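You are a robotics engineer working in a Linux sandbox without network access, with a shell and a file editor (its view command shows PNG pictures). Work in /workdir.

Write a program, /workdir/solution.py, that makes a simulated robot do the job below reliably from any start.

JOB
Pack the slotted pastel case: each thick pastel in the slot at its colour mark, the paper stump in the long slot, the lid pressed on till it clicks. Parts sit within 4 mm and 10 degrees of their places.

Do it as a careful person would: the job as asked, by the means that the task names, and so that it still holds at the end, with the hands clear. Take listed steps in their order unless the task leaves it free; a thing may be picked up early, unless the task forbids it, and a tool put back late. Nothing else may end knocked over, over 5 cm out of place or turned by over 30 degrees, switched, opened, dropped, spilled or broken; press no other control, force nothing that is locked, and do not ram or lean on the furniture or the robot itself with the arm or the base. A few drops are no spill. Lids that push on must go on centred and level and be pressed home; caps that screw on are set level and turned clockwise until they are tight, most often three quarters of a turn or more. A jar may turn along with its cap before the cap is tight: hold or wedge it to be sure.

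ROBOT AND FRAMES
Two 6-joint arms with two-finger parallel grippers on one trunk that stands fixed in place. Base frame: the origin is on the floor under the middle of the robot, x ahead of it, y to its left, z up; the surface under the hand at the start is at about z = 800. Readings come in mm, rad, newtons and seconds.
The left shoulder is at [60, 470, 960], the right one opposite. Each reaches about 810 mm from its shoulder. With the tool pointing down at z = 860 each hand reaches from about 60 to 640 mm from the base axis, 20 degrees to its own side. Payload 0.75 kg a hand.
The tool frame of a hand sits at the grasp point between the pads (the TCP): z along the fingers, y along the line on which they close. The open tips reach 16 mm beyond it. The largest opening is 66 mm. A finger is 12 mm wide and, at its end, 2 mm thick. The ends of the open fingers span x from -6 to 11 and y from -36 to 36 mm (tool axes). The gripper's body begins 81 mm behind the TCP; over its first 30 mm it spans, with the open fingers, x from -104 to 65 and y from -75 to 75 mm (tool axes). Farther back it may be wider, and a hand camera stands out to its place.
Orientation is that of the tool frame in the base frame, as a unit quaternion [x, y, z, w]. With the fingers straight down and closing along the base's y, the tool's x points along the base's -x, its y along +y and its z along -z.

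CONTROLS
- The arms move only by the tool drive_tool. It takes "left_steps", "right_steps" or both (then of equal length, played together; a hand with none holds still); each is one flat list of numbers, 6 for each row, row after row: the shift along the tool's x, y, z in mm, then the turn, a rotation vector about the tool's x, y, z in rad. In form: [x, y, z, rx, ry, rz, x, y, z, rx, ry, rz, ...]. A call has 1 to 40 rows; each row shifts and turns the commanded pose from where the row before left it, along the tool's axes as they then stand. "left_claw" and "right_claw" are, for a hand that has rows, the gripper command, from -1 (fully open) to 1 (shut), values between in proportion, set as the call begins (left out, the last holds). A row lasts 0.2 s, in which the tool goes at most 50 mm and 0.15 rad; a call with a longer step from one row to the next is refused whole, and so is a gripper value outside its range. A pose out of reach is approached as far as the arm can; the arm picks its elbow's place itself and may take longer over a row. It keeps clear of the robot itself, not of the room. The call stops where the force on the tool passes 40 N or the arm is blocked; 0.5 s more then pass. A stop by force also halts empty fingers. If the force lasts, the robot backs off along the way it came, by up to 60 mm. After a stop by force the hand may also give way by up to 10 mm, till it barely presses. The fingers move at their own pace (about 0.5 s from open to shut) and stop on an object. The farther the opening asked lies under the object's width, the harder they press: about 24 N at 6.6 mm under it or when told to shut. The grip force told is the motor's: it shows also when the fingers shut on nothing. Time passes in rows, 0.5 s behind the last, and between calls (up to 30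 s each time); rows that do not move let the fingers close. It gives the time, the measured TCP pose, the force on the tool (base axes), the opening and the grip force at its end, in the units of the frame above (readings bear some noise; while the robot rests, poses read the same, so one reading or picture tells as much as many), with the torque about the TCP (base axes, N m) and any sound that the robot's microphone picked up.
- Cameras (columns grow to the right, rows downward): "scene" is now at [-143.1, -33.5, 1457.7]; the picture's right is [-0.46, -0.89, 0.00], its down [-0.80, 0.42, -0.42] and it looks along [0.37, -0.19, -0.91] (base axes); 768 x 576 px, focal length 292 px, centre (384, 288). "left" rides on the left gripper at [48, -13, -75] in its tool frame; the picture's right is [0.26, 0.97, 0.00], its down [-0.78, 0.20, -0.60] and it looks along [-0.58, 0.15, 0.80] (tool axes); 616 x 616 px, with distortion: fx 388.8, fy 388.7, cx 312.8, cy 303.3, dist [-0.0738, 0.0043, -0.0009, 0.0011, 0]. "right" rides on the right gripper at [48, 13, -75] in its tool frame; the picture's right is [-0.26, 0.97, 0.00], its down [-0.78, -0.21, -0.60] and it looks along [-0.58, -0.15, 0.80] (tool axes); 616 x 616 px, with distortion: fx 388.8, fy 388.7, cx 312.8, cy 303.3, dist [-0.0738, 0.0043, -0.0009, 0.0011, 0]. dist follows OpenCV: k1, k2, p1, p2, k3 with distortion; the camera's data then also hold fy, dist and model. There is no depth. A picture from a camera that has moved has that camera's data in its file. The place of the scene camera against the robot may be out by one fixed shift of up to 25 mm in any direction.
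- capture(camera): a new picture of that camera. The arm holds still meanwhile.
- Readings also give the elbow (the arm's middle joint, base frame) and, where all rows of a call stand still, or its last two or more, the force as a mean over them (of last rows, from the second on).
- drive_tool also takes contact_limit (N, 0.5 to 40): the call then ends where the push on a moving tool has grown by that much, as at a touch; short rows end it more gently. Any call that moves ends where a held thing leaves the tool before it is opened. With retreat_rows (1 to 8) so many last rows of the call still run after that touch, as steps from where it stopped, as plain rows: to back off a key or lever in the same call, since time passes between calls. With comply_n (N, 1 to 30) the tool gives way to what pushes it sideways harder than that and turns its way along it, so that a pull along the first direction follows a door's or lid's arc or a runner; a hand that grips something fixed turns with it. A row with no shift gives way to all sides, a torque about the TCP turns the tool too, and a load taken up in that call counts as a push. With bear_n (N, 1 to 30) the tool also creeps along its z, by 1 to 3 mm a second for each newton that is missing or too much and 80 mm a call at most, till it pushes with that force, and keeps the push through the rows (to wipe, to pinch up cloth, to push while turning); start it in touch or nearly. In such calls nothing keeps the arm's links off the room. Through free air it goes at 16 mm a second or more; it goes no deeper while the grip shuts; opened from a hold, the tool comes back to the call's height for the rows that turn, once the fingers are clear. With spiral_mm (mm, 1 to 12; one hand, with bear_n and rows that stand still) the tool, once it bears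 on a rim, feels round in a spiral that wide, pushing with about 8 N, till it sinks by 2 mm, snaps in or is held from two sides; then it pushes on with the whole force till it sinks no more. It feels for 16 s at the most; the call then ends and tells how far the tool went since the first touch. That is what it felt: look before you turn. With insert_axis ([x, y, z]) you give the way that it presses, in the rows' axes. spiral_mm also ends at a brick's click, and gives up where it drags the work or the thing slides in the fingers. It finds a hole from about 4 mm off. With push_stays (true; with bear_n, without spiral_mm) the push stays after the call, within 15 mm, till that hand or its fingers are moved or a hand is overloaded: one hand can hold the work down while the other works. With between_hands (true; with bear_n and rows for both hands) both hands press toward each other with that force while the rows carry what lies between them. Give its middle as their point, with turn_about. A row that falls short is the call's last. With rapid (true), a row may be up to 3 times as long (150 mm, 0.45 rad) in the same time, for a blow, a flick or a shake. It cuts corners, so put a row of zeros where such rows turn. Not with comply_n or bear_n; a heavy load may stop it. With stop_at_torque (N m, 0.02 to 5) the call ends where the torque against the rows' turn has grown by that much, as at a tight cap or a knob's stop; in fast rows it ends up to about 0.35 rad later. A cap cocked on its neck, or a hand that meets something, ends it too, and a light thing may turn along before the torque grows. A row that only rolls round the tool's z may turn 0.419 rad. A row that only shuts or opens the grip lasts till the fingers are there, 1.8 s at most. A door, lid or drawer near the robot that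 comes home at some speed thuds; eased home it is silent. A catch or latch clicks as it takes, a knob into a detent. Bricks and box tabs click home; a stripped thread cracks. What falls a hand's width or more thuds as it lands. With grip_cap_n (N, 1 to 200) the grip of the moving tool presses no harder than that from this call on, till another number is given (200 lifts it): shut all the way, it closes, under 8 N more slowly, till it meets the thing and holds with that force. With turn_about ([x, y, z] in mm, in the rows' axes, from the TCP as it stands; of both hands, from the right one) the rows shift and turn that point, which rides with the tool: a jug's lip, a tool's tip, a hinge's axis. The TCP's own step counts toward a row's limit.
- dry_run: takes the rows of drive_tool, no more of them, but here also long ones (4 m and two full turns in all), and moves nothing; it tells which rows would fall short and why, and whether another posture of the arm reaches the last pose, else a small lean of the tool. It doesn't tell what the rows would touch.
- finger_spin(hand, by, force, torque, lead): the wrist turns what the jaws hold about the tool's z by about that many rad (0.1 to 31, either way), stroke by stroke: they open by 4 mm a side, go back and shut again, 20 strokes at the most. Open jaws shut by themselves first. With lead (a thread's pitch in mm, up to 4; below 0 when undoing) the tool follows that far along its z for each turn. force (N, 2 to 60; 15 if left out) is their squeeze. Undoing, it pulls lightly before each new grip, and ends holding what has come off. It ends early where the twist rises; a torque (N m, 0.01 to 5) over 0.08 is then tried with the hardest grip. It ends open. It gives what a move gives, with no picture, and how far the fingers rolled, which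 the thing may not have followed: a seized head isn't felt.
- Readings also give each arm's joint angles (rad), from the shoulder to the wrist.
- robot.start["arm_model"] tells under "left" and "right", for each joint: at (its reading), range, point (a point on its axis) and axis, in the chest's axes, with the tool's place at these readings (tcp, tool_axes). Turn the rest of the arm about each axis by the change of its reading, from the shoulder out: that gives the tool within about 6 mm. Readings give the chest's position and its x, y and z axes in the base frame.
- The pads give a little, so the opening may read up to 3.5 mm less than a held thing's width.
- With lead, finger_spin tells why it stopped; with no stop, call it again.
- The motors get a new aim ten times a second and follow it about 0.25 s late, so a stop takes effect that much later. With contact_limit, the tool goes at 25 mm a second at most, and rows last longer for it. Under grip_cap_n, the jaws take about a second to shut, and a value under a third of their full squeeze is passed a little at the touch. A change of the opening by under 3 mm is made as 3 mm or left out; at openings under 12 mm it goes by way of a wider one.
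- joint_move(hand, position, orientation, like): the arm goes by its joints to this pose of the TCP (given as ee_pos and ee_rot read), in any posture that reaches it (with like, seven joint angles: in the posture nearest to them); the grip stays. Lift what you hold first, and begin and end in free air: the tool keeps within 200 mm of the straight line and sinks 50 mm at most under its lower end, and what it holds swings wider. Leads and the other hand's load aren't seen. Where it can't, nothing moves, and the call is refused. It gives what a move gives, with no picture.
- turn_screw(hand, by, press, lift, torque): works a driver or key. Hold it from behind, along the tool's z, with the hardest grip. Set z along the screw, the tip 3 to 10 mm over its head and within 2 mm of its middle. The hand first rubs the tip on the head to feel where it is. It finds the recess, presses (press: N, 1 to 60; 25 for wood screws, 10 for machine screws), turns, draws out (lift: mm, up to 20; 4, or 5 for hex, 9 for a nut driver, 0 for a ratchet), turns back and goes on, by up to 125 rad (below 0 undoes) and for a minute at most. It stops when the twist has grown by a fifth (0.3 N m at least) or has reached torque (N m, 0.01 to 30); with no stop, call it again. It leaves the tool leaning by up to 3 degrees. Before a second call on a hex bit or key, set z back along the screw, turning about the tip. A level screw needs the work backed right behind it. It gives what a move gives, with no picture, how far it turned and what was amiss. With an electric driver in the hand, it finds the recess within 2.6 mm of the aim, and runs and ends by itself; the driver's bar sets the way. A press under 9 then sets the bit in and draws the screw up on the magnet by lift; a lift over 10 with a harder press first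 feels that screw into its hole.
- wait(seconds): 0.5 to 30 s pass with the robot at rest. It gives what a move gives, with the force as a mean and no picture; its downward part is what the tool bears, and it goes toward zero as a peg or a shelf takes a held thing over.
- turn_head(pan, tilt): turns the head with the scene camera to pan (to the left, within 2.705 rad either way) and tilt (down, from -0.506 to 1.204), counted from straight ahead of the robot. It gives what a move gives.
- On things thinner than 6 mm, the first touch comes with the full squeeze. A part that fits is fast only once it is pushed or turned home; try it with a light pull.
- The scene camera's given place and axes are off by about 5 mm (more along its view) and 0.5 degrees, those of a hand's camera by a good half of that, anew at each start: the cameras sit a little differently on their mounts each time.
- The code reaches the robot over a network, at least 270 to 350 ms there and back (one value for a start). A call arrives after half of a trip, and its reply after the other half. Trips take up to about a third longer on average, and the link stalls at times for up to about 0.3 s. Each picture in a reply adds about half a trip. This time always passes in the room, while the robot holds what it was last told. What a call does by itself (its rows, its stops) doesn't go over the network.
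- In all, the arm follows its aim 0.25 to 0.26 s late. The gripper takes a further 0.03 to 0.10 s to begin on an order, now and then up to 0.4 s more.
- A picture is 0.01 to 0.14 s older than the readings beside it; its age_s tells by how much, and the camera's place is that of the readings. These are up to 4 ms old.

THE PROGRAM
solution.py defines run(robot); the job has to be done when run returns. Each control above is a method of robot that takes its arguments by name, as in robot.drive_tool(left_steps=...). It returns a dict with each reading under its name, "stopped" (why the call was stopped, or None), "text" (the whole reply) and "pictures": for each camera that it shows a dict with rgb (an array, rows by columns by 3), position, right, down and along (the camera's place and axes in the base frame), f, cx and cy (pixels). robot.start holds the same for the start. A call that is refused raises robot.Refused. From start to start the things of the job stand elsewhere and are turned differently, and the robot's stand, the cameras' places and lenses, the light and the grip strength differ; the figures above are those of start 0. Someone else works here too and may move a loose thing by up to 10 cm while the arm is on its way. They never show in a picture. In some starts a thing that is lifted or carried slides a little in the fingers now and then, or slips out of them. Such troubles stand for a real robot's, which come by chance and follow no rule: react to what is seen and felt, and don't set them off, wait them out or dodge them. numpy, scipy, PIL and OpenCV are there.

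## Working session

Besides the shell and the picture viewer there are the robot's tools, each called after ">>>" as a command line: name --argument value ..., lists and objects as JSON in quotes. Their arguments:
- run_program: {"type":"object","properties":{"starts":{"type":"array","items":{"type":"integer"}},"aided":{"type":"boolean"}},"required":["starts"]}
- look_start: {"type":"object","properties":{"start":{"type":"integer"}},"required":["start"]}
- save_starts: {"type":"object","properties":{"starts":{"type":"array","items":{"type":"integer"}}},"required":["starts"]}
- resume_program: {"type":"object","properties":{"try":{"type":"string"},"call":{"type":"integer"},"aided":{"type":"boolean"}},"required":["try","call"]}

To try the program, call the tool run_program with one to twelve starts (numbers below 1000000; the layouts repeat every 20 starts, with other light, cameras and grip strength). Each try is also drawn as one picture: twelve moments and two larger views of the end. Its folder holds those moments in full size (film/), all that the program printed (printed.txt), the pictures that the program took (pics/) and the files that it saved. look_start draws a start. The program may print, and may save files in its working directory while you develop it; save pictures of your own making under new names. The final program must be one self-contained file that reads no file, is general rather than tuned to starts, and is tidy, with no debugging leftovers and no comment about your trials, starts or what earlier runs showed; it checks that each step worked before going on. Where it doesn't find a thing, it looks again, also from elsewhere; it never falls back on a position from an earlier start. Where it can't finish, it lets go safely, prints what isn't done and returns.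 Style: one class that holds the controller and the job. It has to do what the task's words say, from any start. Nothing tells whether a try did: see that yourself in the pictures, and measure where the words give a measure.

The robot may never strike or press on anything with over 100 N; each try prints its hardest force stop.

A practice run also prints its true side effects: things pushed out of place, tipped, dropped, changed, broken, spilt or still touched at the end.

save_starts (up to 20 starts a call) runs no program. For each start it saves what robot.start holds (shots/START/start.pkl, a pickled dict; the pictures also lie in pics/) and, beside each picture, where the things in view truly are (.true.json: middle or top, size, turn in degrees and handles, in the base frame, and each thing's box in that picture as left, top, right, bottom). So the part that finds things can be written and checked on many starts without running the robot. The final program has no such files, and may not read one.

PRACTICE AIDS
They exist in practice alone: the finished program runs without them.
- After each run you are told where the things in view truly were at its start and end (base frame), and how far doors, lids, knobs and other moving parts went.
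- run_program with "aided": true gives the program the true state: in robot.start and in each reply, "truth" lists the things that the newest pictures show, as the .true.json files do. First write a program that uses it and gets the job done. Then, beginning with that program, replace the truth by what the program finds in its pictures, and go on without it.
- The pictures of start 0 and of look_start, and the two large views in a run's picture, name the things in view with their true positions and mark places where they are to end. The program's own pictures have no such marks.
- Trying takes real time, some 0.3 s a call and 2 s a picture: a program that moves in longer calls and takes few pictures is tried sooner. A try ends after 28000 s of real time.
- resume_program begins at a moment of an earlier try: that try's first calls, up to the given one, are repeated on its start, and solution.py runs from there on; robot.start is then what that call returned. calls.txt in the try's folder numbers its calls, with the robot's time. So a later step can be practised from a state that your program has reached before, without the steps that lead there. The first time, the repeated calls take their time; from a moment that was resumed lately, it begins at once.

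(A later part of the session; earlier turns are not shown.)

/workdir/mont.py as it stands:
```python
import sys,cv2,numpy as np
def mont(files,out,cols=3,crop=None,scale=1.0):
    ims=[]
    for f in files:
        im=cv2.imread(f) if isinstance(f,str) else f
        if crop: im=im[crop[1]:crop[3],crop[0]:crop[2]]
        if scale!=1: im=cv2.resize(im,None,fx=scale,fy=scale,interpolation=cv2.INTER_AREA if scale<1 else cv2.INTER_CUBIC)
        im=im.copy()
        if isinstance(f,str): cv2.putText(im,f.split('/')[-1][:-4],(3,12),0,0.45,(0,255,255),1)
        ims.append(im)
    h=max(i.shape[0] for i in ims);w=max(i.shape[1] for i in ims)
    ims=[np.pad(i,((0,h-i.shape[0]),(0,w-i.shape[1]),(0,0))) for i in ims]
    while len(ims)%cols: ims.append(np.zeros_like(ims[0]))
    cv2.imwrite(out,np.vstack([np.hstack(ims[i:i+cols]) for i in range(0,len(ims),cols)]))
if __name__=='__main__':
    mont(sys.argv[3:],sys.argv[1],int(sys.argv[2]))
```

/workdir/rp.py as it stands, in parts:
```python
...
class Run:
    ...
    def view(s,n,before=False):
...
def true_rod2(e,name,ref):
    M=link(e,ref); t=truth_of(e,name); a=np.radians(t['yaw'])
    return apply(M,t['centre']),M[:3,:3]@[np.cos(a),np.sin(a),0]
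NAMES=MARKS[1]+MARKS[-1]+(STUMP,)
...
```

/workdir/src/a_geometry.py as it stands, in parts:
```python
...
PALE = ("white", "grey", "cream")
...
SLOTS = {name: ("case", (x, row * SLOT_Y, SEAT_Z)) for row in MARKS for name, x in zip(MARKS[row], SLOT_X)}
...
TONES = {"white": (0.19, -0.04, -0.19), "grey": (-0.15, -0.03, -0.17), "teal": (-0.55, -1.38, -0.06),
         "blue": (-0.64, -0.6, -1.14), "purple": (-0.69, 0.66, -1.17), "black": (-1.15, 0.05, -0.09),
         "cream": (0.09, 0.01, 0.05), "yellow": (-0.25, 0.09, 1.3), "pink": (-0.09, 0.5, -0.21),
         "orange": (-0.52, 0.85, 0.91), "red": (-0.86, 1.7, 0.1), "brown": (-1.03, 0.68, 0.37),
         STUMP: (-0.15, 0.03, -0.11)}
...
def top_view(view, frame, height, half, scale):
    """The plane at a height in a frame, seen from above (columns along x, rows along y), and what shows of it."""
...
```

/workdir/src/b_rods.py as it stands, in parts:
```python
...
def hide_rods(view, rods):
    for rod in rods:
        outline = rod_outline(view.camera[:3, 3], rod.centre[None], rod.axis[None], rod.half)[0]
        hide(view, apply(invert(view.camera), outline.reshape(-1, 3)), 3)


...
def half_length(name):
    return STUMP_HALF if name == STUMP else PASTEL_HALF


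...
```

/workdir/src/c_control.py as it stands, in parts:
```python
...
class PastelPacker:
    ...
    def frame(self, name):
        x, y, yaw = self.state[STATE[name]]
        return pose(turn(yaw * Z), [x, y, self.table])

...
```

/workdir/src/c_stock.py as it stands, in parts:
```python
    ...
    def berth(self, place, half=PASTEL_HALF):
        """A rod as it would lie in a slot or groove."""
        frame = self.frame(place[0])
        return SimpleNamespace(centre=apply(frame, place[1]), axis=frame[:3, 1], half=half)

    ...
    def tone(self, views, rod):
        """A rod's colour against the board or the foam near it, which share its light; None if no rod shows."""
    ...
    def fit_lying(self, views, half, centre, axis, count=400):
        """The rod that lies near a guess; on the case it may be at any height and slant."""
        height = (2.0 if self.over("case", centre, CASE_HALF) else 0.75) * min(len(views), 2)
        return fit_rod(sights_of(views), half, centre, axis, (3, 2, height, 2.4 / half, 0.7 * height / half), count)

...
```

```bash
cd /workdir && cat src/d_rods.py src/y_dev.py src/z_run.py
```

```text
    # ------------------------------------------------------------ planning grips

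    def heights(self, points, but=None, margin=1.2):
        """How high the known things, save one rod, stand under some points."""
        def over(name, half, middle=0.0):
            return self.over(name, points, half, middle, margin)

        levels = [RIB_Z * over("board", BOARD_HALF), FOAM_Z * over("case", CASE_HALF),
                  LIP_Z * (over("case", LIP_HALF) & ~self.over("case", points, CASE_INNER, margin=-margin)),
                  LABEL_Z * over("case", (np.ptp(LABEL_X) / 2, LABEL_HALF), np.mean(LABEL_X)),
                  LID_Z * over("lid", CASE_HALF), HANDLE_Z * over("lid", HANDLE_HALF)]
        for rod in self.rods:
            if rod is not but:
                along, across, _ = ((points - rod.centre) @ frame_along(unit(rod.axis * [1, 1, 0]))).T
                bulge = np.sqrt(np.maximum((RADIUS + margin) ** 2 - across ** 2, 0))
                top = rod.centre[2] - self.table + along * rod.axis[2] + bulge
                levels.append(top * (abs(along) < rod.half + margin) * (bulge > 0))
        return self.table + np.max(levels, 0)

    def clearance(self, tool, opening, but):
        """How far the fingers stay above everything while they close from an opening on a rod."""
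        points = apply(tool, np.vstack([finger_points(side, width, (0, 3, 6, 10, 15, 22, 32))
                                        for side in (-1, 1) for width in (opening, opening - 14)]))
        return (points[:, 2] - self.heights(points, but)).min()

    def stance(self, hand, rod, grip, spot, openings, clearance, most_lift):
        """The best way to have a gripped rod at a spot: the tool's pose, raised clear of what lies about."""
        best = None
        for sign, roll in product((1, -1), (0, -0.13, 0.13, -0.26, 0.26, -0.39, 0.39)):
            tool = tool_for(grip, spot.centre, sign * spot.axis, roll)
            yaw, body = heading(sign * spot.axis), apply(tool, BODY)
            stretch = max(self.stretch(hand, tool), self.stretch(hand, shifted(tool, 30 * Z)))
            if abs(yaw) > 1.9 or stretch > MAX_STRETCH or body[:, 2].min() < self.table + 40:
                continue
            strain = ((roll / 0.2) ** 2 + (yaw / 1.6) ** 4 + (max(stretch - 560, 0) / 25) ** 2
                      + 1.5 * max(stretch - EASY_STRETCH - 2, 0) + (max(body[:, 0].max() - self.far_limit, 0) / 10) ** 2)
            for opening in openings:
                if best and strain + (openings[0] - opening) / 3 > best.cost:
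                    break
                lift = max(0.0, clearance - self.clearance(tool, opening, rod))
                cost = strain + (openings[0] - opening) / 3 + lift / 2 + 8 * max(lift - most_lift, 0)
                if best is None or cost < best.cost:
                    best = SimpleNamespace(cost=cost, tool=shifted(tool, lift * Z), opening=opening, lift=lift)
        return best

    def picking(self, hand, rod, grip):
        return self.stance(hand, rod, grip, rod, (30, 26, 22), PICK_CLEARANCE, 3.5)

    def placing(self, hand, rod, grip, place):
        spot = self.berth(place)
        spot.centre = spot.centre + Z
        return self.stance(hand, rod, grip, spot, (24,), DROP_CLEARANCE, 9.0)

    def plan(self, rod, place):
        """Which hand takes a rod and which lays it down, and with what grips."""
        shifts = (STUMP_GRIP, PASS_OFFSET) if rod.name == STUMP else (0, -PASS_OFFSET, PASS_OFFSET)
        picks, drops = [], []
        for hand, shift, pitch in product(HANDS, shifts, np.radians((0, -15, 10, 20, 28, 35, 41))):
            strain, grip = (pitch / 0.4) ** 2 * (1 if pitch > 0 else 4), make_grip(shift, pitch)
            for options, way in ((picks, self.picking(hand, rod, grip)), (drops, self.placing(hand, rod, grip, place))):
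                if way:
                    options.append(SimpleNamespace(hand=hand, grip=grip, shift=shift, pitch=pitch, lift=way.lift,
                                                   cost=way.cost + strain))

        def cost(pick, drop):
            if rod.name == STUMP and drop.shift != STUMP_GRIP:
                return np.inf
            if pick.hand == drop.hand:
                same = (pick.shift, pick.pitch) == (drop.shift, drop.pitch)
                return pick.cost + drop.cost + abs(pick.shift) / 10 if same else np.inf
            apart = pick.shift * drop.shift < 0 and (pick.pitch - drop.pitch) * pick.shift <= 0
            return pick.cost + drop.cost + 2.5 if apart else np.inf

        best = min(product(picks, drops), key=lambda pair: cost(*pair), default=None)
        if best is None or cost(*best) == np.inf:
            raise Setback(f"the {rod.name} rod or its place is out of reach")
        return best

    def meeting(self, grips):
        """Where a rod is to change hands, each leaning to its own side with its wrist well bent."""
        best = None
        for aside, yaw, dip in sorted(product((0, -1, 1), (0, -1, 1), (0, 1, 2)), key=np.linalg.norm):
            cost = np.linalg.norm((aside, yaw, dip))
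            if best and cost > best.cost:
                break
            spot, axis = np.array([PASS_X, 70.0 * aside, 0.0]), turn(0.3 * yaw * Z) @ turn(0.25 * dip * Y) @ X
            tools = {hand: tool_for(grip, spot, axis, -SIDE[hand] * PASS_ROLL) for hand, grip in grips.items()}
            rise = self.table + max(PASS_HEIGHT, *(45 - apply(tool, BODY)[:, 2].min() for tool in tools.values()))
            for hand, tool in tools.items():
                rows = self.route(hand, [shifted(tool, rise * Z)], 200)
                cost += (max(0.65 - rows[:, 4].min(), 0) / 0.1) ** 2 + (max(abs(rows[:, 3]).max() - 1.8, 0) / 0.2) ** 2
            if best is None or cost < best.cost:
                best = SimpleNamespace(cost=cost, spot=spot + rise * Z, axis=axis)
        return best.spot, best.axis

    # ------------------------------------------------------------ seeing a rod close by

    def aim_at(self, hand, rod):
        """Correct the place of a lying rod by a look from just above it; returns how far it was out, if it shows."""
        views, before = [self.look(hand, "board", "case")], rod.centre
        if rod.support in views[0].missing:
            return self.confirm(hand, rod.support)
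        seen = self.fit_lying(views, rod.half, rod.centre, rod.axis)
        tone = self.tone(views, seen)
        if seen.likeness < 0.21 or (tone is not None and wrong_hue(tone, rod.name)):
            return None
        self.lay(rod, seen.centre, seen.axis)
        return np.linalg.norm(rod.centre - before)

    def aim_at_held(self, hand, rod, views):
        """Correct the place of a rod that the other hand holds out, by one more look."""
        views.append(self.look(hand, "board", "case"))
        seen = fit_rod(sights_of(views), rod.half, rod.centre, rod.axis, (2.5, 2.0, 2.0, 1.2 / rod.half, 1.2 / rod.half))
        self.follow(OTHER[hand])
        return seen

    def measure_grip(self, hand, *names):
        """See how the rod sits in the fingers; returns the view."""
        arm, view = self.arms[hand], self.look(hand, *names)
        seen = fit_held_rod(view, pose(FINGERS_DOWN, 0) @ self.mount(hand), arm.load.half,
                            FINGERS_DOWN @ arm.grip.centre, FINGERS_DOWN @ arm.grip.axis)
        arm.grip = SimpleNamespace(centre=FINGERS_DOWN @ seen.centre, axis=FINGERS_DOWN @ seen.axis)
        self.follow(hand)
        return view

    # ------------------------------------------------------------ handling the rods

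    def holding(self, hand):
        return 12 < self.opening(hand) < 20

    def follow(self, hand):
        """Check that a hand still has its rod, and note where that is now."""
        self.place_loads()
        if not self.holding(hand):
            raise Setback(f"the {self.arms[hand].load.name} rod slipped out of the {hand} hand")

    def reach(self, hand, tool, speed=10.0, **options):
        self.move(hand, tool, speed=speed, **options)
        self.settle(hand, tool)

    def close_on(self, hand, rod, seen):
        """Shut the fingers on a rod, which centres it between them."""
        self.set_fingers(hand, 0, grip_cap_n=GRIP_FORCE)
        if not self.holding(hand):
            raise Setback(f"the {hand} hand missed the {rod.name} rod")
        arm, local = self.arms[hand], invert(self.tool(hand))
        axis = local[:3, :3] @ seen.axis
        arm.load = rod
        arm.grip = SimpleNamespace(centre=apply(local, seen.centre) * [1, 0, 1], axis=unit(axis * [1, 0, 1]) * -np.sign(axis[0]))

    def straddle(self, hand, way):
        """Bring the fingers close round a lying rod, past the ribs beside it, and then as deep as they can go."""
        for rise in (0, 2, 4):
            tool = shifted(way.tool, rise * Z)
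            self.reach(hand, tool)
            if way.opening > 24:
                self.set_fingers(hand, 21, grip_cap_n=GRIP_FORCE)
            if self.opening(hand) < 24:
                break
            self.set_fingers(hand, 31)
        self.move(hand, shifted(tool, -SINK * Z))

    def let_go(self, hand, opening):
        """Open the fingers and draw them back.  Where they are hemmed in they ease off and rise, so as to lift nothing."""
        for rise in (3, 5, 8, 12):
            self.set_fingers(hand, opening)
            if self.opening(hand) > opening - 4:
                break
            self.set_fingers(hand, max(self.opening(hand) - 4, 0))
            self.move(hand, backed(self.tool(hand), rise), speed=4)
        self.arms[hand].grip = self.arms[hand].load = None
        self.move(hand, backed(self.tool(hand), HOVER + 5), speed=12)

    def carry(self, hand, goal):
        self.travel(hand, goal, height=CARRY_HEIGHT, speed=22)
        self.follow(hand)

    def pick(self, hand, rod, grip):
        def approach():
            way = self.picking(hand, rod, grip)
            if not way:
                raise Setback(f"the {rod.name} rod has got out of reach")
            return way

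        self.park(OTHER[hand])
        error = np.inf
        for look, back in enumerate((HOVER, 22, 28, 22)):
            self.travel(hand, backed(approach().tool, back), height=CARRY_HEIGHT, opening=46)
            error = self.aim_at(hand, rod) or error
            if look and error < 4:
                break
        if error == np.inf:
            raise Setback(f"the {rod.name} rod is not where it was")
        way = approach()
        self.move(hand, backed(way.tool, 20), opening=way.opening, speed=12)
        self.straddle(hand, way)
        self.misses.append(rod.centre)
        self.close_on(hand, rod, rod)
        self.misses.pop()
        self.move(hand, shifted(way.tool, HOVER * Z), speed=12)
        self.measure_grip(hand)

    def pass_over(self, giver, shift, pitch):
        """Hand a rod to the other hand, low over the table; that takes it on the side of the shift."""
        taker, arm, views = OTHER[giver], self.arms[giver], []
        rod = arm.load
        spot, axis = self.meeting({giver: arm.grip, taker: make_grip(shift, pitch, PASS_DEPTH)})
        self.carry(giver, tool_for(arm.grip, spot, axis, -SIDE[giver] * PASS_ROLL))
        self.measure_grip(giver, "case")
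        side, held = np.sign(shift), (TIP - arm.grip.centre) @ arm.grip.axis
        shift = side * max(side * shift, side * held + 2 * PASS_OFFSET)
        if abs(shift) > min(rod.half - 5.5, STUMP_BODY - 5):
            raise Setback(f"the {rod.name} rod has slid too far to be handed over")
        grip, seen = make_grip(shift, pitch, PASS_DEPTH), rod

        def goal():
            return tool_for(grip, seen.centre, seen.axis * np.sign(seen.axis[0]), -SIDE[taker] * PASS_ROLL)

        self.travel(taker, backed(goal(), HOVER + 10), opening=46)
        seen = self.aim_at_held(taker, rod, views)
        self.move(taker, backed(goal(), 20), opening=38, speed=12)
        seen = self.aim_at_held(taker, rod, views)
        self.reach(taker, goal())
        self.close_on(taker, rod, seen)
        self.let_go(giver, 30)
        self.park(giver)

    def line_up(self, hand, place, height):
        """Hold the rod over a place until a look shows it to be there; returns the way to lay it down."""
        arm, thing, confirmed = self.arms[hand], place[0], False
        way = self.placing(hand, arm.load, arm.grip, place)
        for _ in range(5):
            if not way:
                break
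            hover = shifted(way.tool, height * Z)
            self.carry(hand, hover)
            if thing not in self.measure_grip(hand, thing).fits and not confirmed:
                self.confirm(hand, thing)
                confirmed, hover = True, self.tool(hand)
            way = self.placing(hand, arm.load, arm.grip, place)
            if way and np.linalg.norm((way.tool - hover)[:2, 3]) < 6:
                return way
        raise Setback(f"the {arm.load.name} rod could not be brought over its place")

    def put(self, hand, place):
        """Lay the rod that a hand holds in a slot or groove."""
        rod = self.arms[hand].load
        self.park(OTHER[hand])
        self.line_up(hand, place, 25)
        way = self.line_up(hand, place, 12)
        self.settle(hand, shifted(way.tool, 12 * Z), within=1.2)
        self.reach(hand, way.tool, speed=6)
        self.follow(hand)
        self.let_go(hand, way.opening)
        berth = self.berth(place)
        self.lay(rod, berth.centre, berth.axis)

    def free_grooves(self, rod):
        """The grooves of the board that a rod could be laid in, the nearest first."""
        grooves = [place for place in GROOVES if (place[1][1] == 0) == (rod.name == STUMP) and self.vacant(place, rod)]
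        return sorted(grooves, key=lambda place: np.linalg.norm(self.berth(place).centre - rod.centre))

    def end_grips(self, rod):
        """Ways to take a pastel by its ends and lay it in a groove: cost, hand, groove and the two tool poses."""
        for hand, place, shift, pitch in product(HANDS, self.free_grooves(rod)[:3], (0, -2.5, 2.5), np.radians((0, -15, 15, 30))):
            ways = [self.stance(hand, rod, make_grip(shift, pitch), SimpleNamespace(centre=spot.centre, axis=unit(np.cross(Z, spot.axis))),
                                (62,), PICK_CLEARANCE, 3.5) for spot in (rod, self.berth(place))]
            if all(ways) and ways[0].lift < 4:
                yield ways[0].cost + ways[1].cost + abs(shift) / 2 + (pitch / 0.4) ** 2, hand, place, ways[0].tool, ways[1].tool

    def shift_by_ends(self, rod):
        """Move a pastel that leaves the fingers no room beside it into a groove, if it can be had by its ends."""
        best = min(self.end_grips(rod), key=lambda way: way[0], default=None)
        if best is None:
            return
        _, hand, place, start, end = best
        self.park(OTHER[hand])
        self.travel(hand, backed(start, HOVER), height=CARRY_HEIGHT, opening=62)
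        self.look(hand, "board", "case")
        self.reach(hand, start)
        self.set_fingers(hand, 0, grip_cap_n=GRIP_FORCE)
        held = abs(self.opening(hand) - 2 * PASTEL_HALF) < 5
        if held:
            self.move(hand, shifted(start, HOVER * Z), speed=12)
            self.travel(hand, shifted(end, 20 * Z), height=CARRY_HEIGHT, speed=22)
            self.look(hand, "board")
            self.reach(hand, shifted(end, Z), speed=6)
        self.let_go(hand, 58)
        if not held:
            raise Setback(f"the {hand} hand missed the ends of the {rod.name} rod")
        self.lay(rod, self.berth(place).centre, self.berth(place).axis)

    def transfer(self, rod, place):
        """Take a rod to a slot or groove, and check that it lies in its slot."""
        pick, drop = self.plan(rod, place)
        if pick.lift > 4.5 and rod.name != STUMP:
            self.shift_by_ends(rod)
            pick, drop = self.plan(rod, place)
        self.pick(pick.hand, rod, pick.grip)
        if drop.hand != pick.hand:
            self.pass_over(pick.hand, drop.shift, drop.pitch)
        self.put(drop.hand, place)
        if place[0] == "case":
            self.set_fingers(drop.hand, FULL_OPENING)
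            if not self.check_slot(drop.hand, [self.look(drop.hand, "case")], rod.name, expected=True):
                raise Setback(f"the {rod.name} rod does not seem to lie in its slot")
            self.note_packed(rod.name)

# ======== development only
import pickle, time, traceback
np.set_printoptions(suppress=True, linewidth=200, precision=1)
def plain(r): return {k:v for k,v in vars(r).items()}
class Dev(PastelPacker):
    def __init__(s, robot):
        s.log=[]; s.events=[]; s.tag=None; s.settles=[]; s.npic=0; s.ncall=0; s.truth={}; s.t0=time.process_time()
        cap=robot.capture; drv=robot.drive_tool
        class R:
            start=robot.start; Refused=robot.Refused
            def capture(_, camera):
                r=cap(camera=camera); s.npic+=1; s.note_truth(r); return r
            def drive_tool(_, **k):
                r=drv(**k); s.note_truth(r); s.ncall+=1
                if r['stopped']: print('!!',s.npic,r['stopped'][:110])
                if r.get('heard'): s.ev('heard',r['heard'])
                return r
            def __getattr__(_, n): return getattr(robot,n)
        s.note_truth(robot.start)
        super().__init__(R())
    def ev(s,*a): s.events.append(f"[{s.npic} t{s.reading['clock']:.0f}] "+' '.join(str(x) for x in a))
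    def note_truth(s,r):
        for t in r.get('truth',[]): s.truth[t['name']]=t
    def look(s,hand,*names,**kw):
        import sys
        stack=[]; f=sys._getframe(1)
        while f and f.f_code.co_name!='run': stack.append(f.f_code.co_name); f=f.f_back
        kind=[k for k in ('examine','check_slot','survey','inspect','confirm','locate','aim_at','aim_at_held','measure_grip','measure_lid','case_under_lid','take_lid','fetch_lid','shift_by_ends','transfer') if k in stack]
        kind=[k for k in stack if k in kind][:1]; tag=({'aim_at':'aim','aim_at_held':'pass','measure_grip':'grip','transfer':'seat'}.get(kind[0],kind[0]),) if kind else None
        if tag and tag[0] in('aim','pass','grip','seat'): tag+=(s.now,)
        v=super().look(hand,*names,**kw); v.n=s.npic
        s.log.append(dict(n=s.npic,hand=hand,camera=v.camera,tool=v.tool,joints=v.joints,opening=v.opening,state=s.state.copy(),spread=s.spread.copy(),truth=dict(s.truth),clock=s.reading['clock'],names=names,fits=list(v.fits),grips={h:s.arms[h].grip and plain(s.arms[h].grip) for h in HANDS},rods=[plain(r) for r in s.rods],tag=tag,tools={h:s.tool(h) for h in HANDS},widths={h:s.opening(h) for h in HANDS}))
        return v
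    def accept(s,view,name,fit):
        old=s.state[STATE[name]].copy(); super().accept(view,name,fit); d=(s.state[STATE[name]]-old)*[1,1,57.3]
        if s.far_limit<1e9 and abs(d).max()>2: s.ev('moved',name,d,fit.count,fit.shown)
    def transfer(s,rod,place): s.now=rod.name; s.ev('transfer',rod.name,place[0]); super().transfer(rod,place)
    def examine(s,rod):
        a=(rod.name,rod.centre,round(likeness_as(rod,rod.name),2)); super().examine(rod); s.ev('examine',*a,'->',round(likeness_as(rod,a[0]),2),round(merit(rod,a[0]),1),(rod.marks*100).round(),None if rod.tone is None else (rod.tone*100).round())
    def take_stock(s,yaw):
        super().take_stock(yaw); s.ev('stock',len(s.rods),[(r.name,round(float(r.likeness),2),round(float(colour_misfit(r.tone,r.name)),1)) for r in s.rods if not r.packed and hasattr(r,'likeness') and (r.likeness<.42 or colour_misfit(r.tone,r.name)>2.5)],len(s.packed()))
    def close_views(s,hand,point): s.cv=point; return super().close_views(hand,point)
    def set_fingers(s,hand,opening,**k):
        super().set_fingers(hand,opening,**k)
        if (opening==0 and not s.holding(hand)) or (opening>0 and abs(s.opening(hand)-opening)>3): s.ev('fingers',hand,opening,s.opening(hand))
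    def shift_by_ends(s,rod): s.ev('by ends',rod.name); super().shift_by_ends(rod)
    def plan(s,rod,place):
        a,b=super().plan(rod,place); s.events[-1]+=f' {a.hand[0]}{b.hand[0]} lift {a.lift:.1f} {b.lift:.1f} pitch {np.degrees(a.pitch):.0f} {np.degrees(b.pitch):.0f}'; return a,b
    def check_slot(s,hand,views,name,expected):
        n=s.npic; r=super().check_slot(hand,views,name,expected)
        if s.npic>n: s.ev('slot doubt',name,s.last_over,r)
        return r
    def aim_at(s,hand,rod):
        d=super().aim_at(hand,rod)
        if d is None or d>3: s.ev('aim',rod.name,d and round(d))
        return d
    def measure_grip(s,hand,*names):
        g=s.arms[hand].grip; v=super().measure_grip(hand,*names); h=s.arms[hand].grip; d=h.centre-g.centre; t=np.degrees(np.cross(g.axis,h.axis)[1])
        if abs(d).max()>3 or abs(t)>6: s.ev('slid',hand,d,round(t))
        return v
    def measure_lid(s):
        g=s.arms['right'].grip; super().measure_lid(); h=s.arms['right'].grip; s.ev('lid',h.centre-g.centre,np.degrees(np.cross(g.axis,h.axis)))
    def press_lid(s,shift):
        z=lambda: apply(s.tool('right'),s.arms['right'].grip.centre)-apply(s.lid_place('case'),LID_GRIP_Z*Z)
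        a=z(); r=super().press_lid(shift); s.ev('press',shift,a,z(),s.reading['right_wrist_force']); return r
    def overhang(s,views,name):
        r=super().overhang(views,name); s.last_over=getattr(s,'last_over',[])[-1:]+[None if r is None else round(float(r),1)]; return r
    def fit_fingers(s,v):
        r=super().fit_fingers(v)
        if not r: s.ev('fingers unclear',v.hand)
        return r
    def recover(s): s.ev('recover',s.opening('left'),s.opening('right')); super().recover()
    def save(s):
        pickle.dump((s.log,{k:v for k,v in s.robot.start.items() if k!='pictures'},s.settles),open('log.pkl','wb')); open('events.txt','w').write('\n'.join(s.events)+'\n')
        print('cpu',round(time.process_time()-s.t0),'pics',s.npic,'clock',round(s.reading['clock']))
def run(robot):
    p=Dev(robot)
    try: p.do_job()
    except Exception: print(traceback.format_exc()[-500:])
    p.save()
```

```bash
cd /workdir && cat t75.py && cat rp.py && ls runs/014_start149 && cat runs/014_start149/events.txt | cut -c1-260
```

```text
from rp import *
import sys
cv2.setNumThreads(1)
for name in sys.argv[1:]:
    r=Run(name); p=r.p
    es=[e for e in r.log if e['tag']==('survey',)][:6]
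    if not es or not es[0]['truth']: continue
    views=[r.view(e['n']) for e in es]; p.rods=[]
    seen=p.pick_out(views,p.frame('board')[:3,3],False,NAMES); ch=name_rods(seen,list(NAMES),[]); e=es[-1]
    bad=[(x.name,x.centre) for x in ch if np.linalg.norm((true_rod2(e,x.name,'board')[0]-x.centre)[:2])>8]
    line=f"{name[9:]} {len(ch)} wrong {bad} doubt {[(x.name,round(float(colour_misfit(x.tone,x.name)),1)) for x in ch if not convincing(x) and x.name!='black']} depth "+' '.join(f'{x.name}{depth_of_colour(x.tone,x.name):.2f}' for x in ch if depth_of_colour(x.tone,x.name)<.62)
    ins=[e for e in r.log if e['tag']==('inspect',)]
    for k in range(0,len(ins),4):
        es=ins[k:k+4]; views=[r.view(e['n']) for e in es]; e=es[-1]
        if k>8: break
        for v in views: hide_rods(v,[SimpleNamespace(**x) for x in e['rods']])
        got=[n for n in NAMES if p.overhang(views,n) is not None]
        true=[n for n in NAMES if np.linalg.norm(true_rod2(e,n,'case')[0]-p.berth(SLOTS[n]).centre)<9]
        rods=[]
        for n in got: b=p.berth(SLOTS[n],half_length(n)); b.name=n; b.tone=p.tone(views,b); rods.append(b)
        sw=[(n,b.name) for n,b in zip(got,sort_pale(rods)) if b.name!=n]
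        line+=f' | {len(true)} +{[n for n in got if n not in true]} -{[n for n in true if n not in got]} {sw or ""}'
    print(line.replace('+[] -[] ',''),flush=True)
import pickle,json,glob,os,sys,cv2,numpy as np
import solution as S
from solution import *
from mont import mont
def loadpic(f):
    d=json.load(open(f[:-4]+'.json')); d=d.get('camera',d) if isinstance(d.get('camera'),dict) else d
    d['rgb']=cv2.imread(f)[...,::-1].copy(); return d
class Run:
    def __init__(s,name,new=True):
        s.dir=name if os.path.isdir(name) else sorted(glob.glob(f'runs/{name}*'))[-1]
        s.log,st=pickle.load(open(s.dir+('/log2.pkl' if new and os.path.exists(s.dir+'/log2.pkl') else '/log.pkl'),'rb'))[:2]
        st['pictures']={c:loadpic(f) for c in('left','right','scene') for f in glob.glob(f'{s.dir}/pics/000_{c}.png')}
        s.files=[f for f in sorted(glob.glob(s.dir+'/pics/*.png'),key=lambda f:int(os.path.basename(f).split('_')[0])) if not os.path.basename(f).startswith('000')]
        s.p=PastelPacker(SimpleNamespace(start=st)); s.e={e['n']:e for e in s.log}
    def file(s,n): return s.files[n-1]
    def view(s,n,before=False):
        e=s.e[n]; p=s.p
        src=e
        if before:
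            i=s.log.index(e) if False else [k for k,x in enumerate(s.log) if x is e][0]
            src=s.log[i-1] if i else None
        if src: p.state,p.spread=src['state'].copy(),src['spread'].copy()
        v=make_view(loadpic(s.file(n)),None,e['hand']); v.joints=e['joints']; v.opening=e['opening']; v.fits={}; v.n=n
        p.hide_hand(v); p.place_camera(v); v.free=v.clear.copy(); v.near_free=cv2.dilate(v.clear,np.ones((25,25)))
        if not before: v.camera,v.tool=e['camera'],e['tool']
        return v
def canvas(v,k=1):
    im=v.picture['rgb'][...,::-1].copy()
    return cv2.resize(im,None,fx=k,fy=k,interpolation=cv2.INTER_CUBIC) if k!=1 else im
def dots(im,px,col=(0,255,0),k=1):
    for q in px: cv2.circle(im,tuple(np.round((np.clip(q,-999,9999)+.5)*k-.5).astype(int).tolist()),1,col,-1)
def draw_model(im,v,frame,edges,col=(0,255,0),k=1):
    cam=invert(frame)@v.camera
    dots(im,project(v.picture,apply(invert(cam),edges(cam[:3,3]).points)),col,k)
def truth_of(e,name):
    key={'case':'slotted','lid':'lid','stump':'thick paper','board':'board'}.get(name,'thick '+name)
    l=[t for k,t in e['truth'].items() if key in k]; return l[0] if l else None
def link(e,ref):
    b=truth_of(e,ref); x,y,yw=e['state'][STATE[ref]]; yaw=np.radians(b['yaw'])
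    if np.cos(yaw-yw)<0: yaw+=np.pi
    return pose(turn(yw*Z),[x,y,e['state'][33]])@invert(pose(turn(yaw*Z),[*b['centre'][:2],800]))
def true_rod2(e,name,ref):
    M=link(e,ref); t=truth_of(e,name); a=np.radians(t['yaw'])
    return apply(M,t['centre']),M[:3,:3]@[np.cos(a),np.sin(a),0]
NAMES=MARKS[1]+MARKS[-1]+(STUMP,)
def half_of(n): return STUMP_HALF if n==STUMP else PASTEL_HALF
def draw_rod(im,v,cam,c,a,half,col=(0,255,0),k=1):
    P,_=rod_outline(cam[:3,3],c[None],a[None],half); dots(im,project(v.picture,apply(invert(cam),P.reshape(-1,3))),col,k)
np.set_printoptions(precision=1,suppress=True,linewidth=200)
class Replay(PastelPacker):
    """Runs the filter again over the pictures of a try."""
    def __init__(s,name,last=999):
        s.r=r=Run(name,False); s.k=0; s.last=last; s.out=[]
        def capture(camera):
            s.k+=1; return {'pictures':{camera:loadpic(r.file(s.k))}}
        super().__init__(SimpleNamespace(start=r.p.robot.start,capture=capture))
    def travel(s,*a,**k): pass
    def park(s,*a): pass
    def joints(s,hand,read=None): return s.r.e[s.k]['joints']
    def opening(s,hand): e=s.r.e[s.k]; return e['opening'] if hand==e['hand'] else 16
    def tool(s,hand): return s.r.e[s.k]['tools'][hand]
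    def look(s,hand,*names):
        assert s.r.e[s.k+1]['hand']==hand
        s.rods=[SimpleNamespace(**dict(x,support=None)) for x in s.r.e[s.k+1]['rods']]
        before=s.state.copy(); v=super().look(hand,*names); e=v.e=s.r.e[s.k]; v.n=s.k
        v.state=s.state.copy(); v.before=before
        v.jump={}
        for n in v.fits:
            def tip(st,tool): x,y,yaw=st[STATE[n]]; return turn(yaw*Z)@apply(invert(pose(turn(yaw*Z),[x,y,st[33]])),apply(tool,TIP))
            v.jump[n]=tip(s.state,v.tool)-tip(before,s.forward(hand,v.joints+before[STATE[hand]][:6]))
        s.out.append(v if e['tag'] in(('survey',),('inspect',)) else SimpleNamespace(**{k:x for k,x in vars(v).items() if k not in('rgb','channels','tones','clear','free','near_free','picture')})); return v
    def play(s,stop=None):
        done=set()
        for e in s.r.log:
            if e['n']>s.last: break
            s.k=e['n']-1; h=e['hand']
            if e['tag'] or e['names']: s.look(h,*e['names'])
            elif h not in done:
                if s.fit_fingers(s.look(h)): done.add(h)
            else:
                name='board' if h=='left' else 'lid' if abs(e['state'][30])>1 else 'case'
                if name in done: continue
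                s.state[STATE[name]]=e['state'][STATE[name]]; v=s.look(h); fit=s.search(v,name)
                if fit and fit.sides>=3: s.accept(v,name,fit); done.add(name)
        if len(done)<5: print('not found',done)
        return s
def recache(name):
    """Writes log2.pkl: the log with cameras and states from the present filter."""
    s=Replay(name).play(); by={v.n:v for v in s.out}; log=[]
    for e in s.r.log:
        if e['n'] in by: v=by[e['n']]; log.append(dict(e,camera=v.camera,tool=v.tool,state=v.state,fits=list(v.fits)))
    st={k:v for k,v in s.robot.start.items() if k!='pictures'}
    pickle.dump((log,st),open(s.r.dir+'/log2.pkl','wb'))
def true_pitch(t):
    """|pitch| of a rod in degrees from its box."""
    L,W,H=t['size']; L,W,H=(46.6,16.6,16.2) if L<60 else (128,16.2,16.2)
    if 'foot_top_z' not in t: return 0.
    h=np.ptp(t['foot_top_z']); ct=np.cos(np.radians(t.get('tilt',0))); ps=np.radians(np.arange(0,40,.25))
    ps=ps[np.cos(ps)>=abs(ct)-1e-9]; cr=np.clip(abs(ct)/np.cos(ps),0,1)
    hs=L*np.sin(ps)+(W*np.sqrt(1-cr**2)+H*cr)*np.cos(ps)
    return float(np.degrees(ps[np.argmin(abs(hs-h))]))
calls.txt
events.txt
film
film.png
log.pkl
pics
printed.txt
solution.py
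[33 t119] examine black [522.7 111.7 810.5] 0.35 -> 0.36 4.2 [48. 47. 53. 53.] [-63.   1. -24. -38.]
[33 t119] stock 13 [('stump', 0.51, 3.2)] 0
[33 t119] transfer white case lr lift 2.5 9.7 pitch 0 35
[42 t186] transfer grey case lr lift 2.5 8.0 pitch 0 35
[49 t249] slid right [-2.3 -0.1  0.7] -7
[54 t274] slot doubt grey [0.3, -1.9] True
[54 t274] transfer teal case lr lift 2.5 7.5 pitch 0 28
[66 t369] slot doubt teal [0.4, -0.6] True
[66 t369] transfer blue case lr lift 0.0 6.9 pitch 0 20
[78 t459] slot doubt blue [2.2, -0.8] True
[78 t459] transfer purple case lr lift 2.5 6.1 pitch 0 10
[87 t542] transfer black case lr lift 3.4 6.1 pitch 10 10
[98 t620] transfer cream case lr lift 2.5 8.6 pitch 0 20
[110 t702] slot doubt cream [0.7, 0.5] True
[110 t702] transfer yellow case lr lift 2.5 6.9 pitch 0 20
[115 t741] moved case [-3.2  0.2  0.1] 35 41
[117 t768] moved case [3.2 0.3 0. ] 43 45
[122 t800] slot doubt yellow [2.5, -2.7] True
[122 t800] transfer pink case lr lift 2.3 6.1 pitch 0 10
[134 t884] slot doubt pink [3.8, -0.5] True
[134 t884] transfer orange case lr lift 2.5 5.2 pitch 0 0
[143 t971] transfer red case lr lift 2.5 5.2 pitch 0 0
[145 t994] fingers left 21 26.1
[152 t1064] transfer brown case lr lift 2.5 5.2 pitch 0 0
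[161 t1144] transfer stump case lr lift 2.5 5.2 pitch 0 0
[166 t1180] moved board [-0.4  6.9 -0.2] 80 93
[180 t1252] slot doubt blue [0.4, -0.5] True
[183 t1262] slot doubt black [0.4, -0.1] True
[183 t1262] recover 29.7 66.0
[191 t1294] slot doubt grey [-1.4, -1.0] True
[194 t1304] slot doubt cream [-1.4, 0.5] True
[194 t1304] stock 13 [] 11
[194 t1304] transfer grey board ll lift 7.8 4.5 pitch 28 28
[194 t1304] by ends grey ll lift 7.8 4.5 pitch 28 28
[195 t1316] aim grey 4
[197 t1337] slid left [ 2.4 -0.5 -2.3] -7
[203 t1371] transfer cream case rr lift 8.3 8.0 pitch 35 35
[203 t1371] by ends cream rr lift 8.3 8.0 pitch 35 35
[204 t1380] aim cream 3
[212 t1441] slot doubt cream [1.0, -1.0] True
[212 t1441] transfer grey case lr lift 3.4 8.0 pitch 10 35
[213 t1449] aim grey 5
[224 t1542] slot doubt grey [1.7, 1.0] True
[232 t1565] slot doubt black [0.8, -2.1] True
[235 t1575] slot doubt cream [None, -0.9] True
[235 t1575] recover 30.4 65.7
[243 t1606] slot doubt grey [-1.0, 1.3] True
[246 t1617] slot doubt cream [-0.7, -1.1] True
[246 t1617] stock 13 [] 11
[246 t1617] transfer grey board ll lift 7.8 4.5 pitch 28 28
[246 t1617] by ends grey ll lift 7.8 4.5 pitch 28 28
[255 t1692] transfer cream case rr lift 8.3 8.0 pitch 35 35
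[255 t1692] by ends cream rr lift 8.3 8.0 pitch 35 35
[261 t1745] transfer grey case lr lift 3.4 8.0 pitch 10 35
[273 t1837] slot doubt grey [3.7, 0.8] True
[281 t1858] slot doubt grey [1.0, 0.6] True
[287 t1894] lid [-0.4 -0.1  1. ] [ 0.  -0.3  0.1]
[288 t1900] lid [-0.1  0.  -0. ] [ 0.  -0.   0.1]
[290 t1911] lid [ 0.  -0.1  0.1] [-0.  0. -0.]
[290 t1924] heard snap
[290 t1926] press 0.0 [0.1 0.1 9.4] [ 1.3  1.6 -1.6] [-7.1, -6.8, 20.4]
```

```bash
cd /workdir && cat > t76.py <<'EOF'
from rp import *
import sys
cv2.setNumThreads(1)
np.set_printoptions(precision=2,suppress=True,linewidth=200)
for name in sys.argv[1:]:
    r=Run(name); p=r.p
    ins=[e for e in r.log if e['tag']==('inspect',)]
    for k in range(0,len(ins),4):
        es=ins[k:k+4]; views=[r.view(e['n']) for e in es]; e=es[-1]
        for v in views: hide_rods(v,[SimpleNamespace(**x) for x in e['rods']])
        line=f"{name[9:]} {e['n']}"
        for n in PALE:
            b=p.berth(SLOTS[n]); t=p.tone(views,b)
            who=[m for m in NAMES if e['truth'] and np.linalg.norm(true_rod2(e,m,'case')[0]-b.centre)<9]
            line+=f" | {n}:{who} {t}"
        print(line,flush=True)
EOF
OMP_NUM_THREADS=1 timeout 500 python3 t76.py 014_start149
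```

```text
149 177 | white:['white'] [-0.01 -0.01 -0.22  0.29] | grey:['grey'] [-0.32  0.07  0.13  0.23] | cream:['cream'] [-0.08  0.03  0.09  0.19]
149 188 | white:['white'] [-0.07 -0.02 -0.24  0.28] | grey:['grey'] [-0.36  0.06  0.09  0.18] | cream:['cream'] [-0.15  0.02  0.04  0.12]
149 229 | white:['white'] [-0.03 -0.   -0.19  0.24] | grey:['cream'] [-0.33 -0.    0.05  0.23] | cream:['grey'] [-0.88 -0.   -0.23 -0.06]
149 240 | white:['white'] [-0.02 -0.01 -0.17  0.3 ] | grey:['cream'] [ 0.   -0.    0.04  0.28] | cream:['grey'] [-0.68 -0.04 -0.29  0.  ]
149 278 | white:['white'] [-0.04 -0.02 -0.24  0.24] | grey:['grey'] [-0.03 -0.02 -0.04  0.17] | cream:['cream'] [-0.19  0.03  0.06  0.19]
```

```bash
cd /workdir && cat mont.py zoom.py && ls runs/014_start149/pics | sed -n '1,12p'
```

```text
import sys,cv2,numpy as np
def mont(files,out,cols=3,crop=None,scale=1.0):
    ims=[]
    for f in files:
        im=cv2.imread(f) if isinstance(f,str) else f
        if crop: im=im[crop[1]:crop[3],crop[0]:crop[2]]
        if scale!=1: im=cv2.resize(im,None,fx=scale,fy=scale,interpolation=cv2.INTER_AREA if scale<1 else cv2.INTER_CUBIC)
        im=im.copy()
        if isinstance(f,str): cv2.putText(im,f.split('/')[-1][:-4],(3,12),0,0.45,(0,255,255),1)
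        ims.append(im)
    h=max(i.shape[0] for i in ims);w=max(i.shape[1] for i in ims)
    ims=[np.pad(i,((0,h-i.shape[0]),(0,w-i.shape[1]),(0,0))) for i in ims]
    while len(ims)%cols: ims.append(np.zeros_like(ims[0]))
    cv2.imwrite(out,np.vstack([np.hstack(ims[i:i+cols]) for i in range(0,len(ims),cols)]))
if __name__=='__main__':
    mont(sys.argv[3:],sys.argv[1],int(sys.argv[2]))
import sys,cv2,numpy as np
def zoom(f,x0,y0,x1,y1,k,step=10,gain=1.0):
    im=cv2.imread(f) if isinstance(f,str) else f
    z=cv2.resize(im[y0:y1,x0:x1],None,fx=k,fy=k,interpolation=cv2.INTER_CUBIC)
    if gain!=1: z=np.clip(255*(z/255.)**(1/gain),0,255).astype(np.uint8)
    for x in range(-(-x0//step)*step,x1,step):
        X=int((x-x0+.5)*k); cv2.line(z,(X,0),(X,6),(0,255,255)); 
        if x%(2*step)==0: cv2.putText(z,str(x),(X-10,17),0,.35,(0,255,255))
    for y in range(-(-y0//step)*step,y1,step):
        Y=int((y-y0+.5)*k); cv2.line(z,(0,Y),(6,Y),(0,255,255)); 
        if y%(2*step)==0: cv2.putText(z,str(y),(8,Y+3),0,.35,(0,255,255))
    return z
000_left.json
000_left.png
000_right.json
000_right.png
000_scene.json
000_scene.png
004_scene.json
004_scene.png
006_right.json
006_right.png
009_right.json
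009_right.png
```

```bash
cd /workdir && cat > t77.py <<'EOF'
from rp import *
import sys
r=Run(sys.argv[1]); p=r.p
ims=[]
for n in map(int,sys.argv[2:]):
    v=r.view(n); 
    rgb,seen=top_view(v,p.frame('case'),24,(145,80),0.6)
    im=np.clip(rgb[::-1,:,::-1],0,255).astype(np.uint8).copy(); cv2.putText(im,str(n),(3,14),0,.5,(0,255,255)); ims.append(im)
mont(ims,'pics/m.png',2)
EOF
python3 t77.py 014_start149 174 175 176 177 275 276 277 278
```

```text
(no output)
```

View /workdir/pics/m.png

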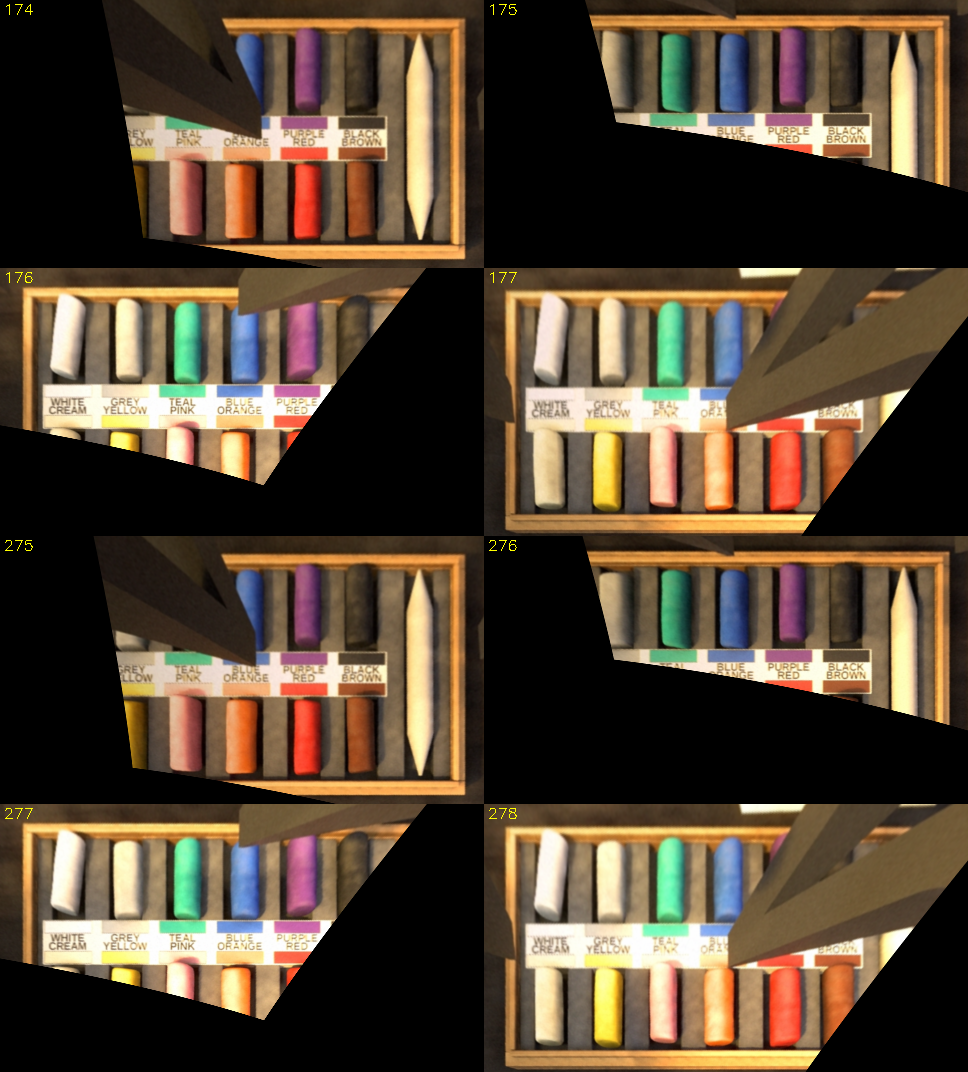

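```bash
cd /workdir && cat > t78.py <<'EOF'
from rp import *
import sys
cv2.setNumThreads(1)
np.set_printoptions(precision=2,suppress=True,linewidth=200)
def margins(t):
    s=lambda a,b: t[a][[3,1,2]]@TONES[b]
    return np.array([s(a,a)+s(b,b)-s(a,b)-s(b,a) for a,b in (('white','grey'),('white','cream'),('grey','cream'))])*1000
out={}
for name in sys.argv[2:]:
    try:
        r=Run(name); p=r.p
        es=[e for e in r.log if e['tag']==('survey',)][:6]
        if not es or not es[0]['truth']: continue
        views=[r.view(e['n']) for e in es]; e=es[-1]
        rods={}
        for n in NAMES:
            c,a=true_rod2(e,n,'board'); rods[n]=p.fit_lying(views,half_length(n),c,a,150)
        for v in views: hide_rods(v,rods.values())
        t={n:p.tone(views,rods[n]) for n in PALE}
        rec=dict(board=t,board_each={n:[p.tone([v],rods[n]) for v in views] for n in PALE},case=[])
        line=f"{name[5:]} board {margins(t).round()}"
        ins=[e for e in r.log if e['tag']==('inspect',)]
        for k in range(0,len(ins),4):
            es=ins[k:k+4]; views=[r.view(e['n']) for e in es]; e=es[-1]
            for v in views: hide_rods(v,[SimpleNamespace(**x) for x in e['rods']])
            if not all(np.linalg.norm(true_rod2(e,n,'case')[0]-p.berth(SLOTS[n]).centre)<9 for n in PALE): continue
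            t={n:p.tone(views,p.berth(SLOTS[n])) for n in PALE}
            if any(x is None for x in t.values()): line+=' | none'; continue
            line+=f" | {margins(t).round()}"; rec['case'].append(t)
            if len(rec['case'])>1: break
        out[name]=rec
        print(line,flush=True)
    except Exception as ex: print(name,'ERR',repr(ex)[:80])
pickle.dump(out,open(sys.argv[1],'wb'))
EOF
ls -d runs/0{09,10,12,13,14}_* | tr '\n' ' ' | cut -c1-900; L=($(ls -d runs/0{09,10,12,13,14}_*)); n=${#L[@]}; (OMP_NUM_THREADS=1 timeout 550 python3 t78.py pale1.pkl ${L[@]:0:$((n/2))} > o1.txt &  OMP_NUM_THREADS=1 timeout 550 python3 t78.py pale2.pkl ${L[@]:$((n/2))} > o2.txt; wait); echo; cat o1.txt o2.txt
```

```text
runs/009_start42 runs/009_start45 runs/009_start50 runs/009_start55 runs/009_start56 runs/009_start57 runs/010_start100 runs/012_start120 runs/012_start122 runs/012_start124 runs/012_start125 runs/012_start131 runs/012_start132 runs/012_start134 runs/012_start137 runs/013_start141 runs/013_start143 runs/013_start147 runs/013_start148 runs/013_start149 runs/013_start150 runs/013_start153 runs/013_start155 runs/013_start156 runs/013_start158 runs/013_start159 runs/014_start141 runs/014_start149 runs/014_start156 runs/014_start162 runs/014_start163 runs/014_start167 runs/014_start168 runs/014_start170 runs/014_start172 runs/014_start174 

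009_start42 board [ 81.  88. 114.]
009_start45 board [ 85.  31. 126.]
009_start50 board [ 98.  54. 148.] | [ 82. 110. 172.]
009_start55 board [ 77.  64. 128.] | [55. 97. 50.]
009_start56 board [68. 64. 91.] | [ 38. 108. 126.]
009_start57 board [ 81.  89. 107.] | [ 56. 100. 127.]
012_start120 board [109.  86. 119.] | [42. 75. 66.]
012_start124 board [149.  85. 175.] | [ 51. 120. 130.]
012_start125 board [ 88.  39. 137.] | [ 83.  92. 139.]
012_start134 board [ 73.  98. 143.] | [ 92. 101.  59.]
012_start137 board [111. 106. 139.] | [ 77. 103. 125.]
013_start141 board [116.  97. 144.]
013_start148 board [ 82.  78. 129.] | [114.  88. 133.] | [118.  90. 142.]
013_start149 board [67. 69. 98.] | [30. 33. 91.] | [44. 15. 75.]
013_start150 board [ 72.  77. 110.] | [ 39.  99. 121.]
013_start153 board [ 86.  71. 115.] | [ 41.  99. 103.] | [45. 78. 73.]
013_start155 board [ 85.  70. 114.] | [ 84. 111.  83.]
013_start156 board [48. 57. 68.]
013_start158 board [ 84. 107. 128.] | [ 63.  83. 108.]
013_start159 board [82. 57. 89.] | [ 65.  89. 120.]
014_start141 board [104.  93. 140.] | [ 56.  97. 115.] | [ 47.  87. 139.]
014_start149 board [45. 68. 87.] | [ 29.  85. -20.] | [ 41.  87. -27.]
014_start156 board [48. 49. 64.] | [ 75. 109. 141.]
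014_start162 board [ 87.  78. 137.]
014_start163 board [41. 80. 91.] | [17. 78. 77.] | [ 36.  98. 104.]
014_start167 board [29. 57. 74.] | [ 87.  78. 122.]
014_start168 board [ 78.  81. 116.] | [107.  83. 125.]
014_start170 board [ 68.  78. 116.] | [ 77.  96. 181.]
014_start172 board [ 86.  67. 103.] | [74. 97. 60.]
014_start174 board [ 92.  86. 122.] | [72. 90. 83.]
```

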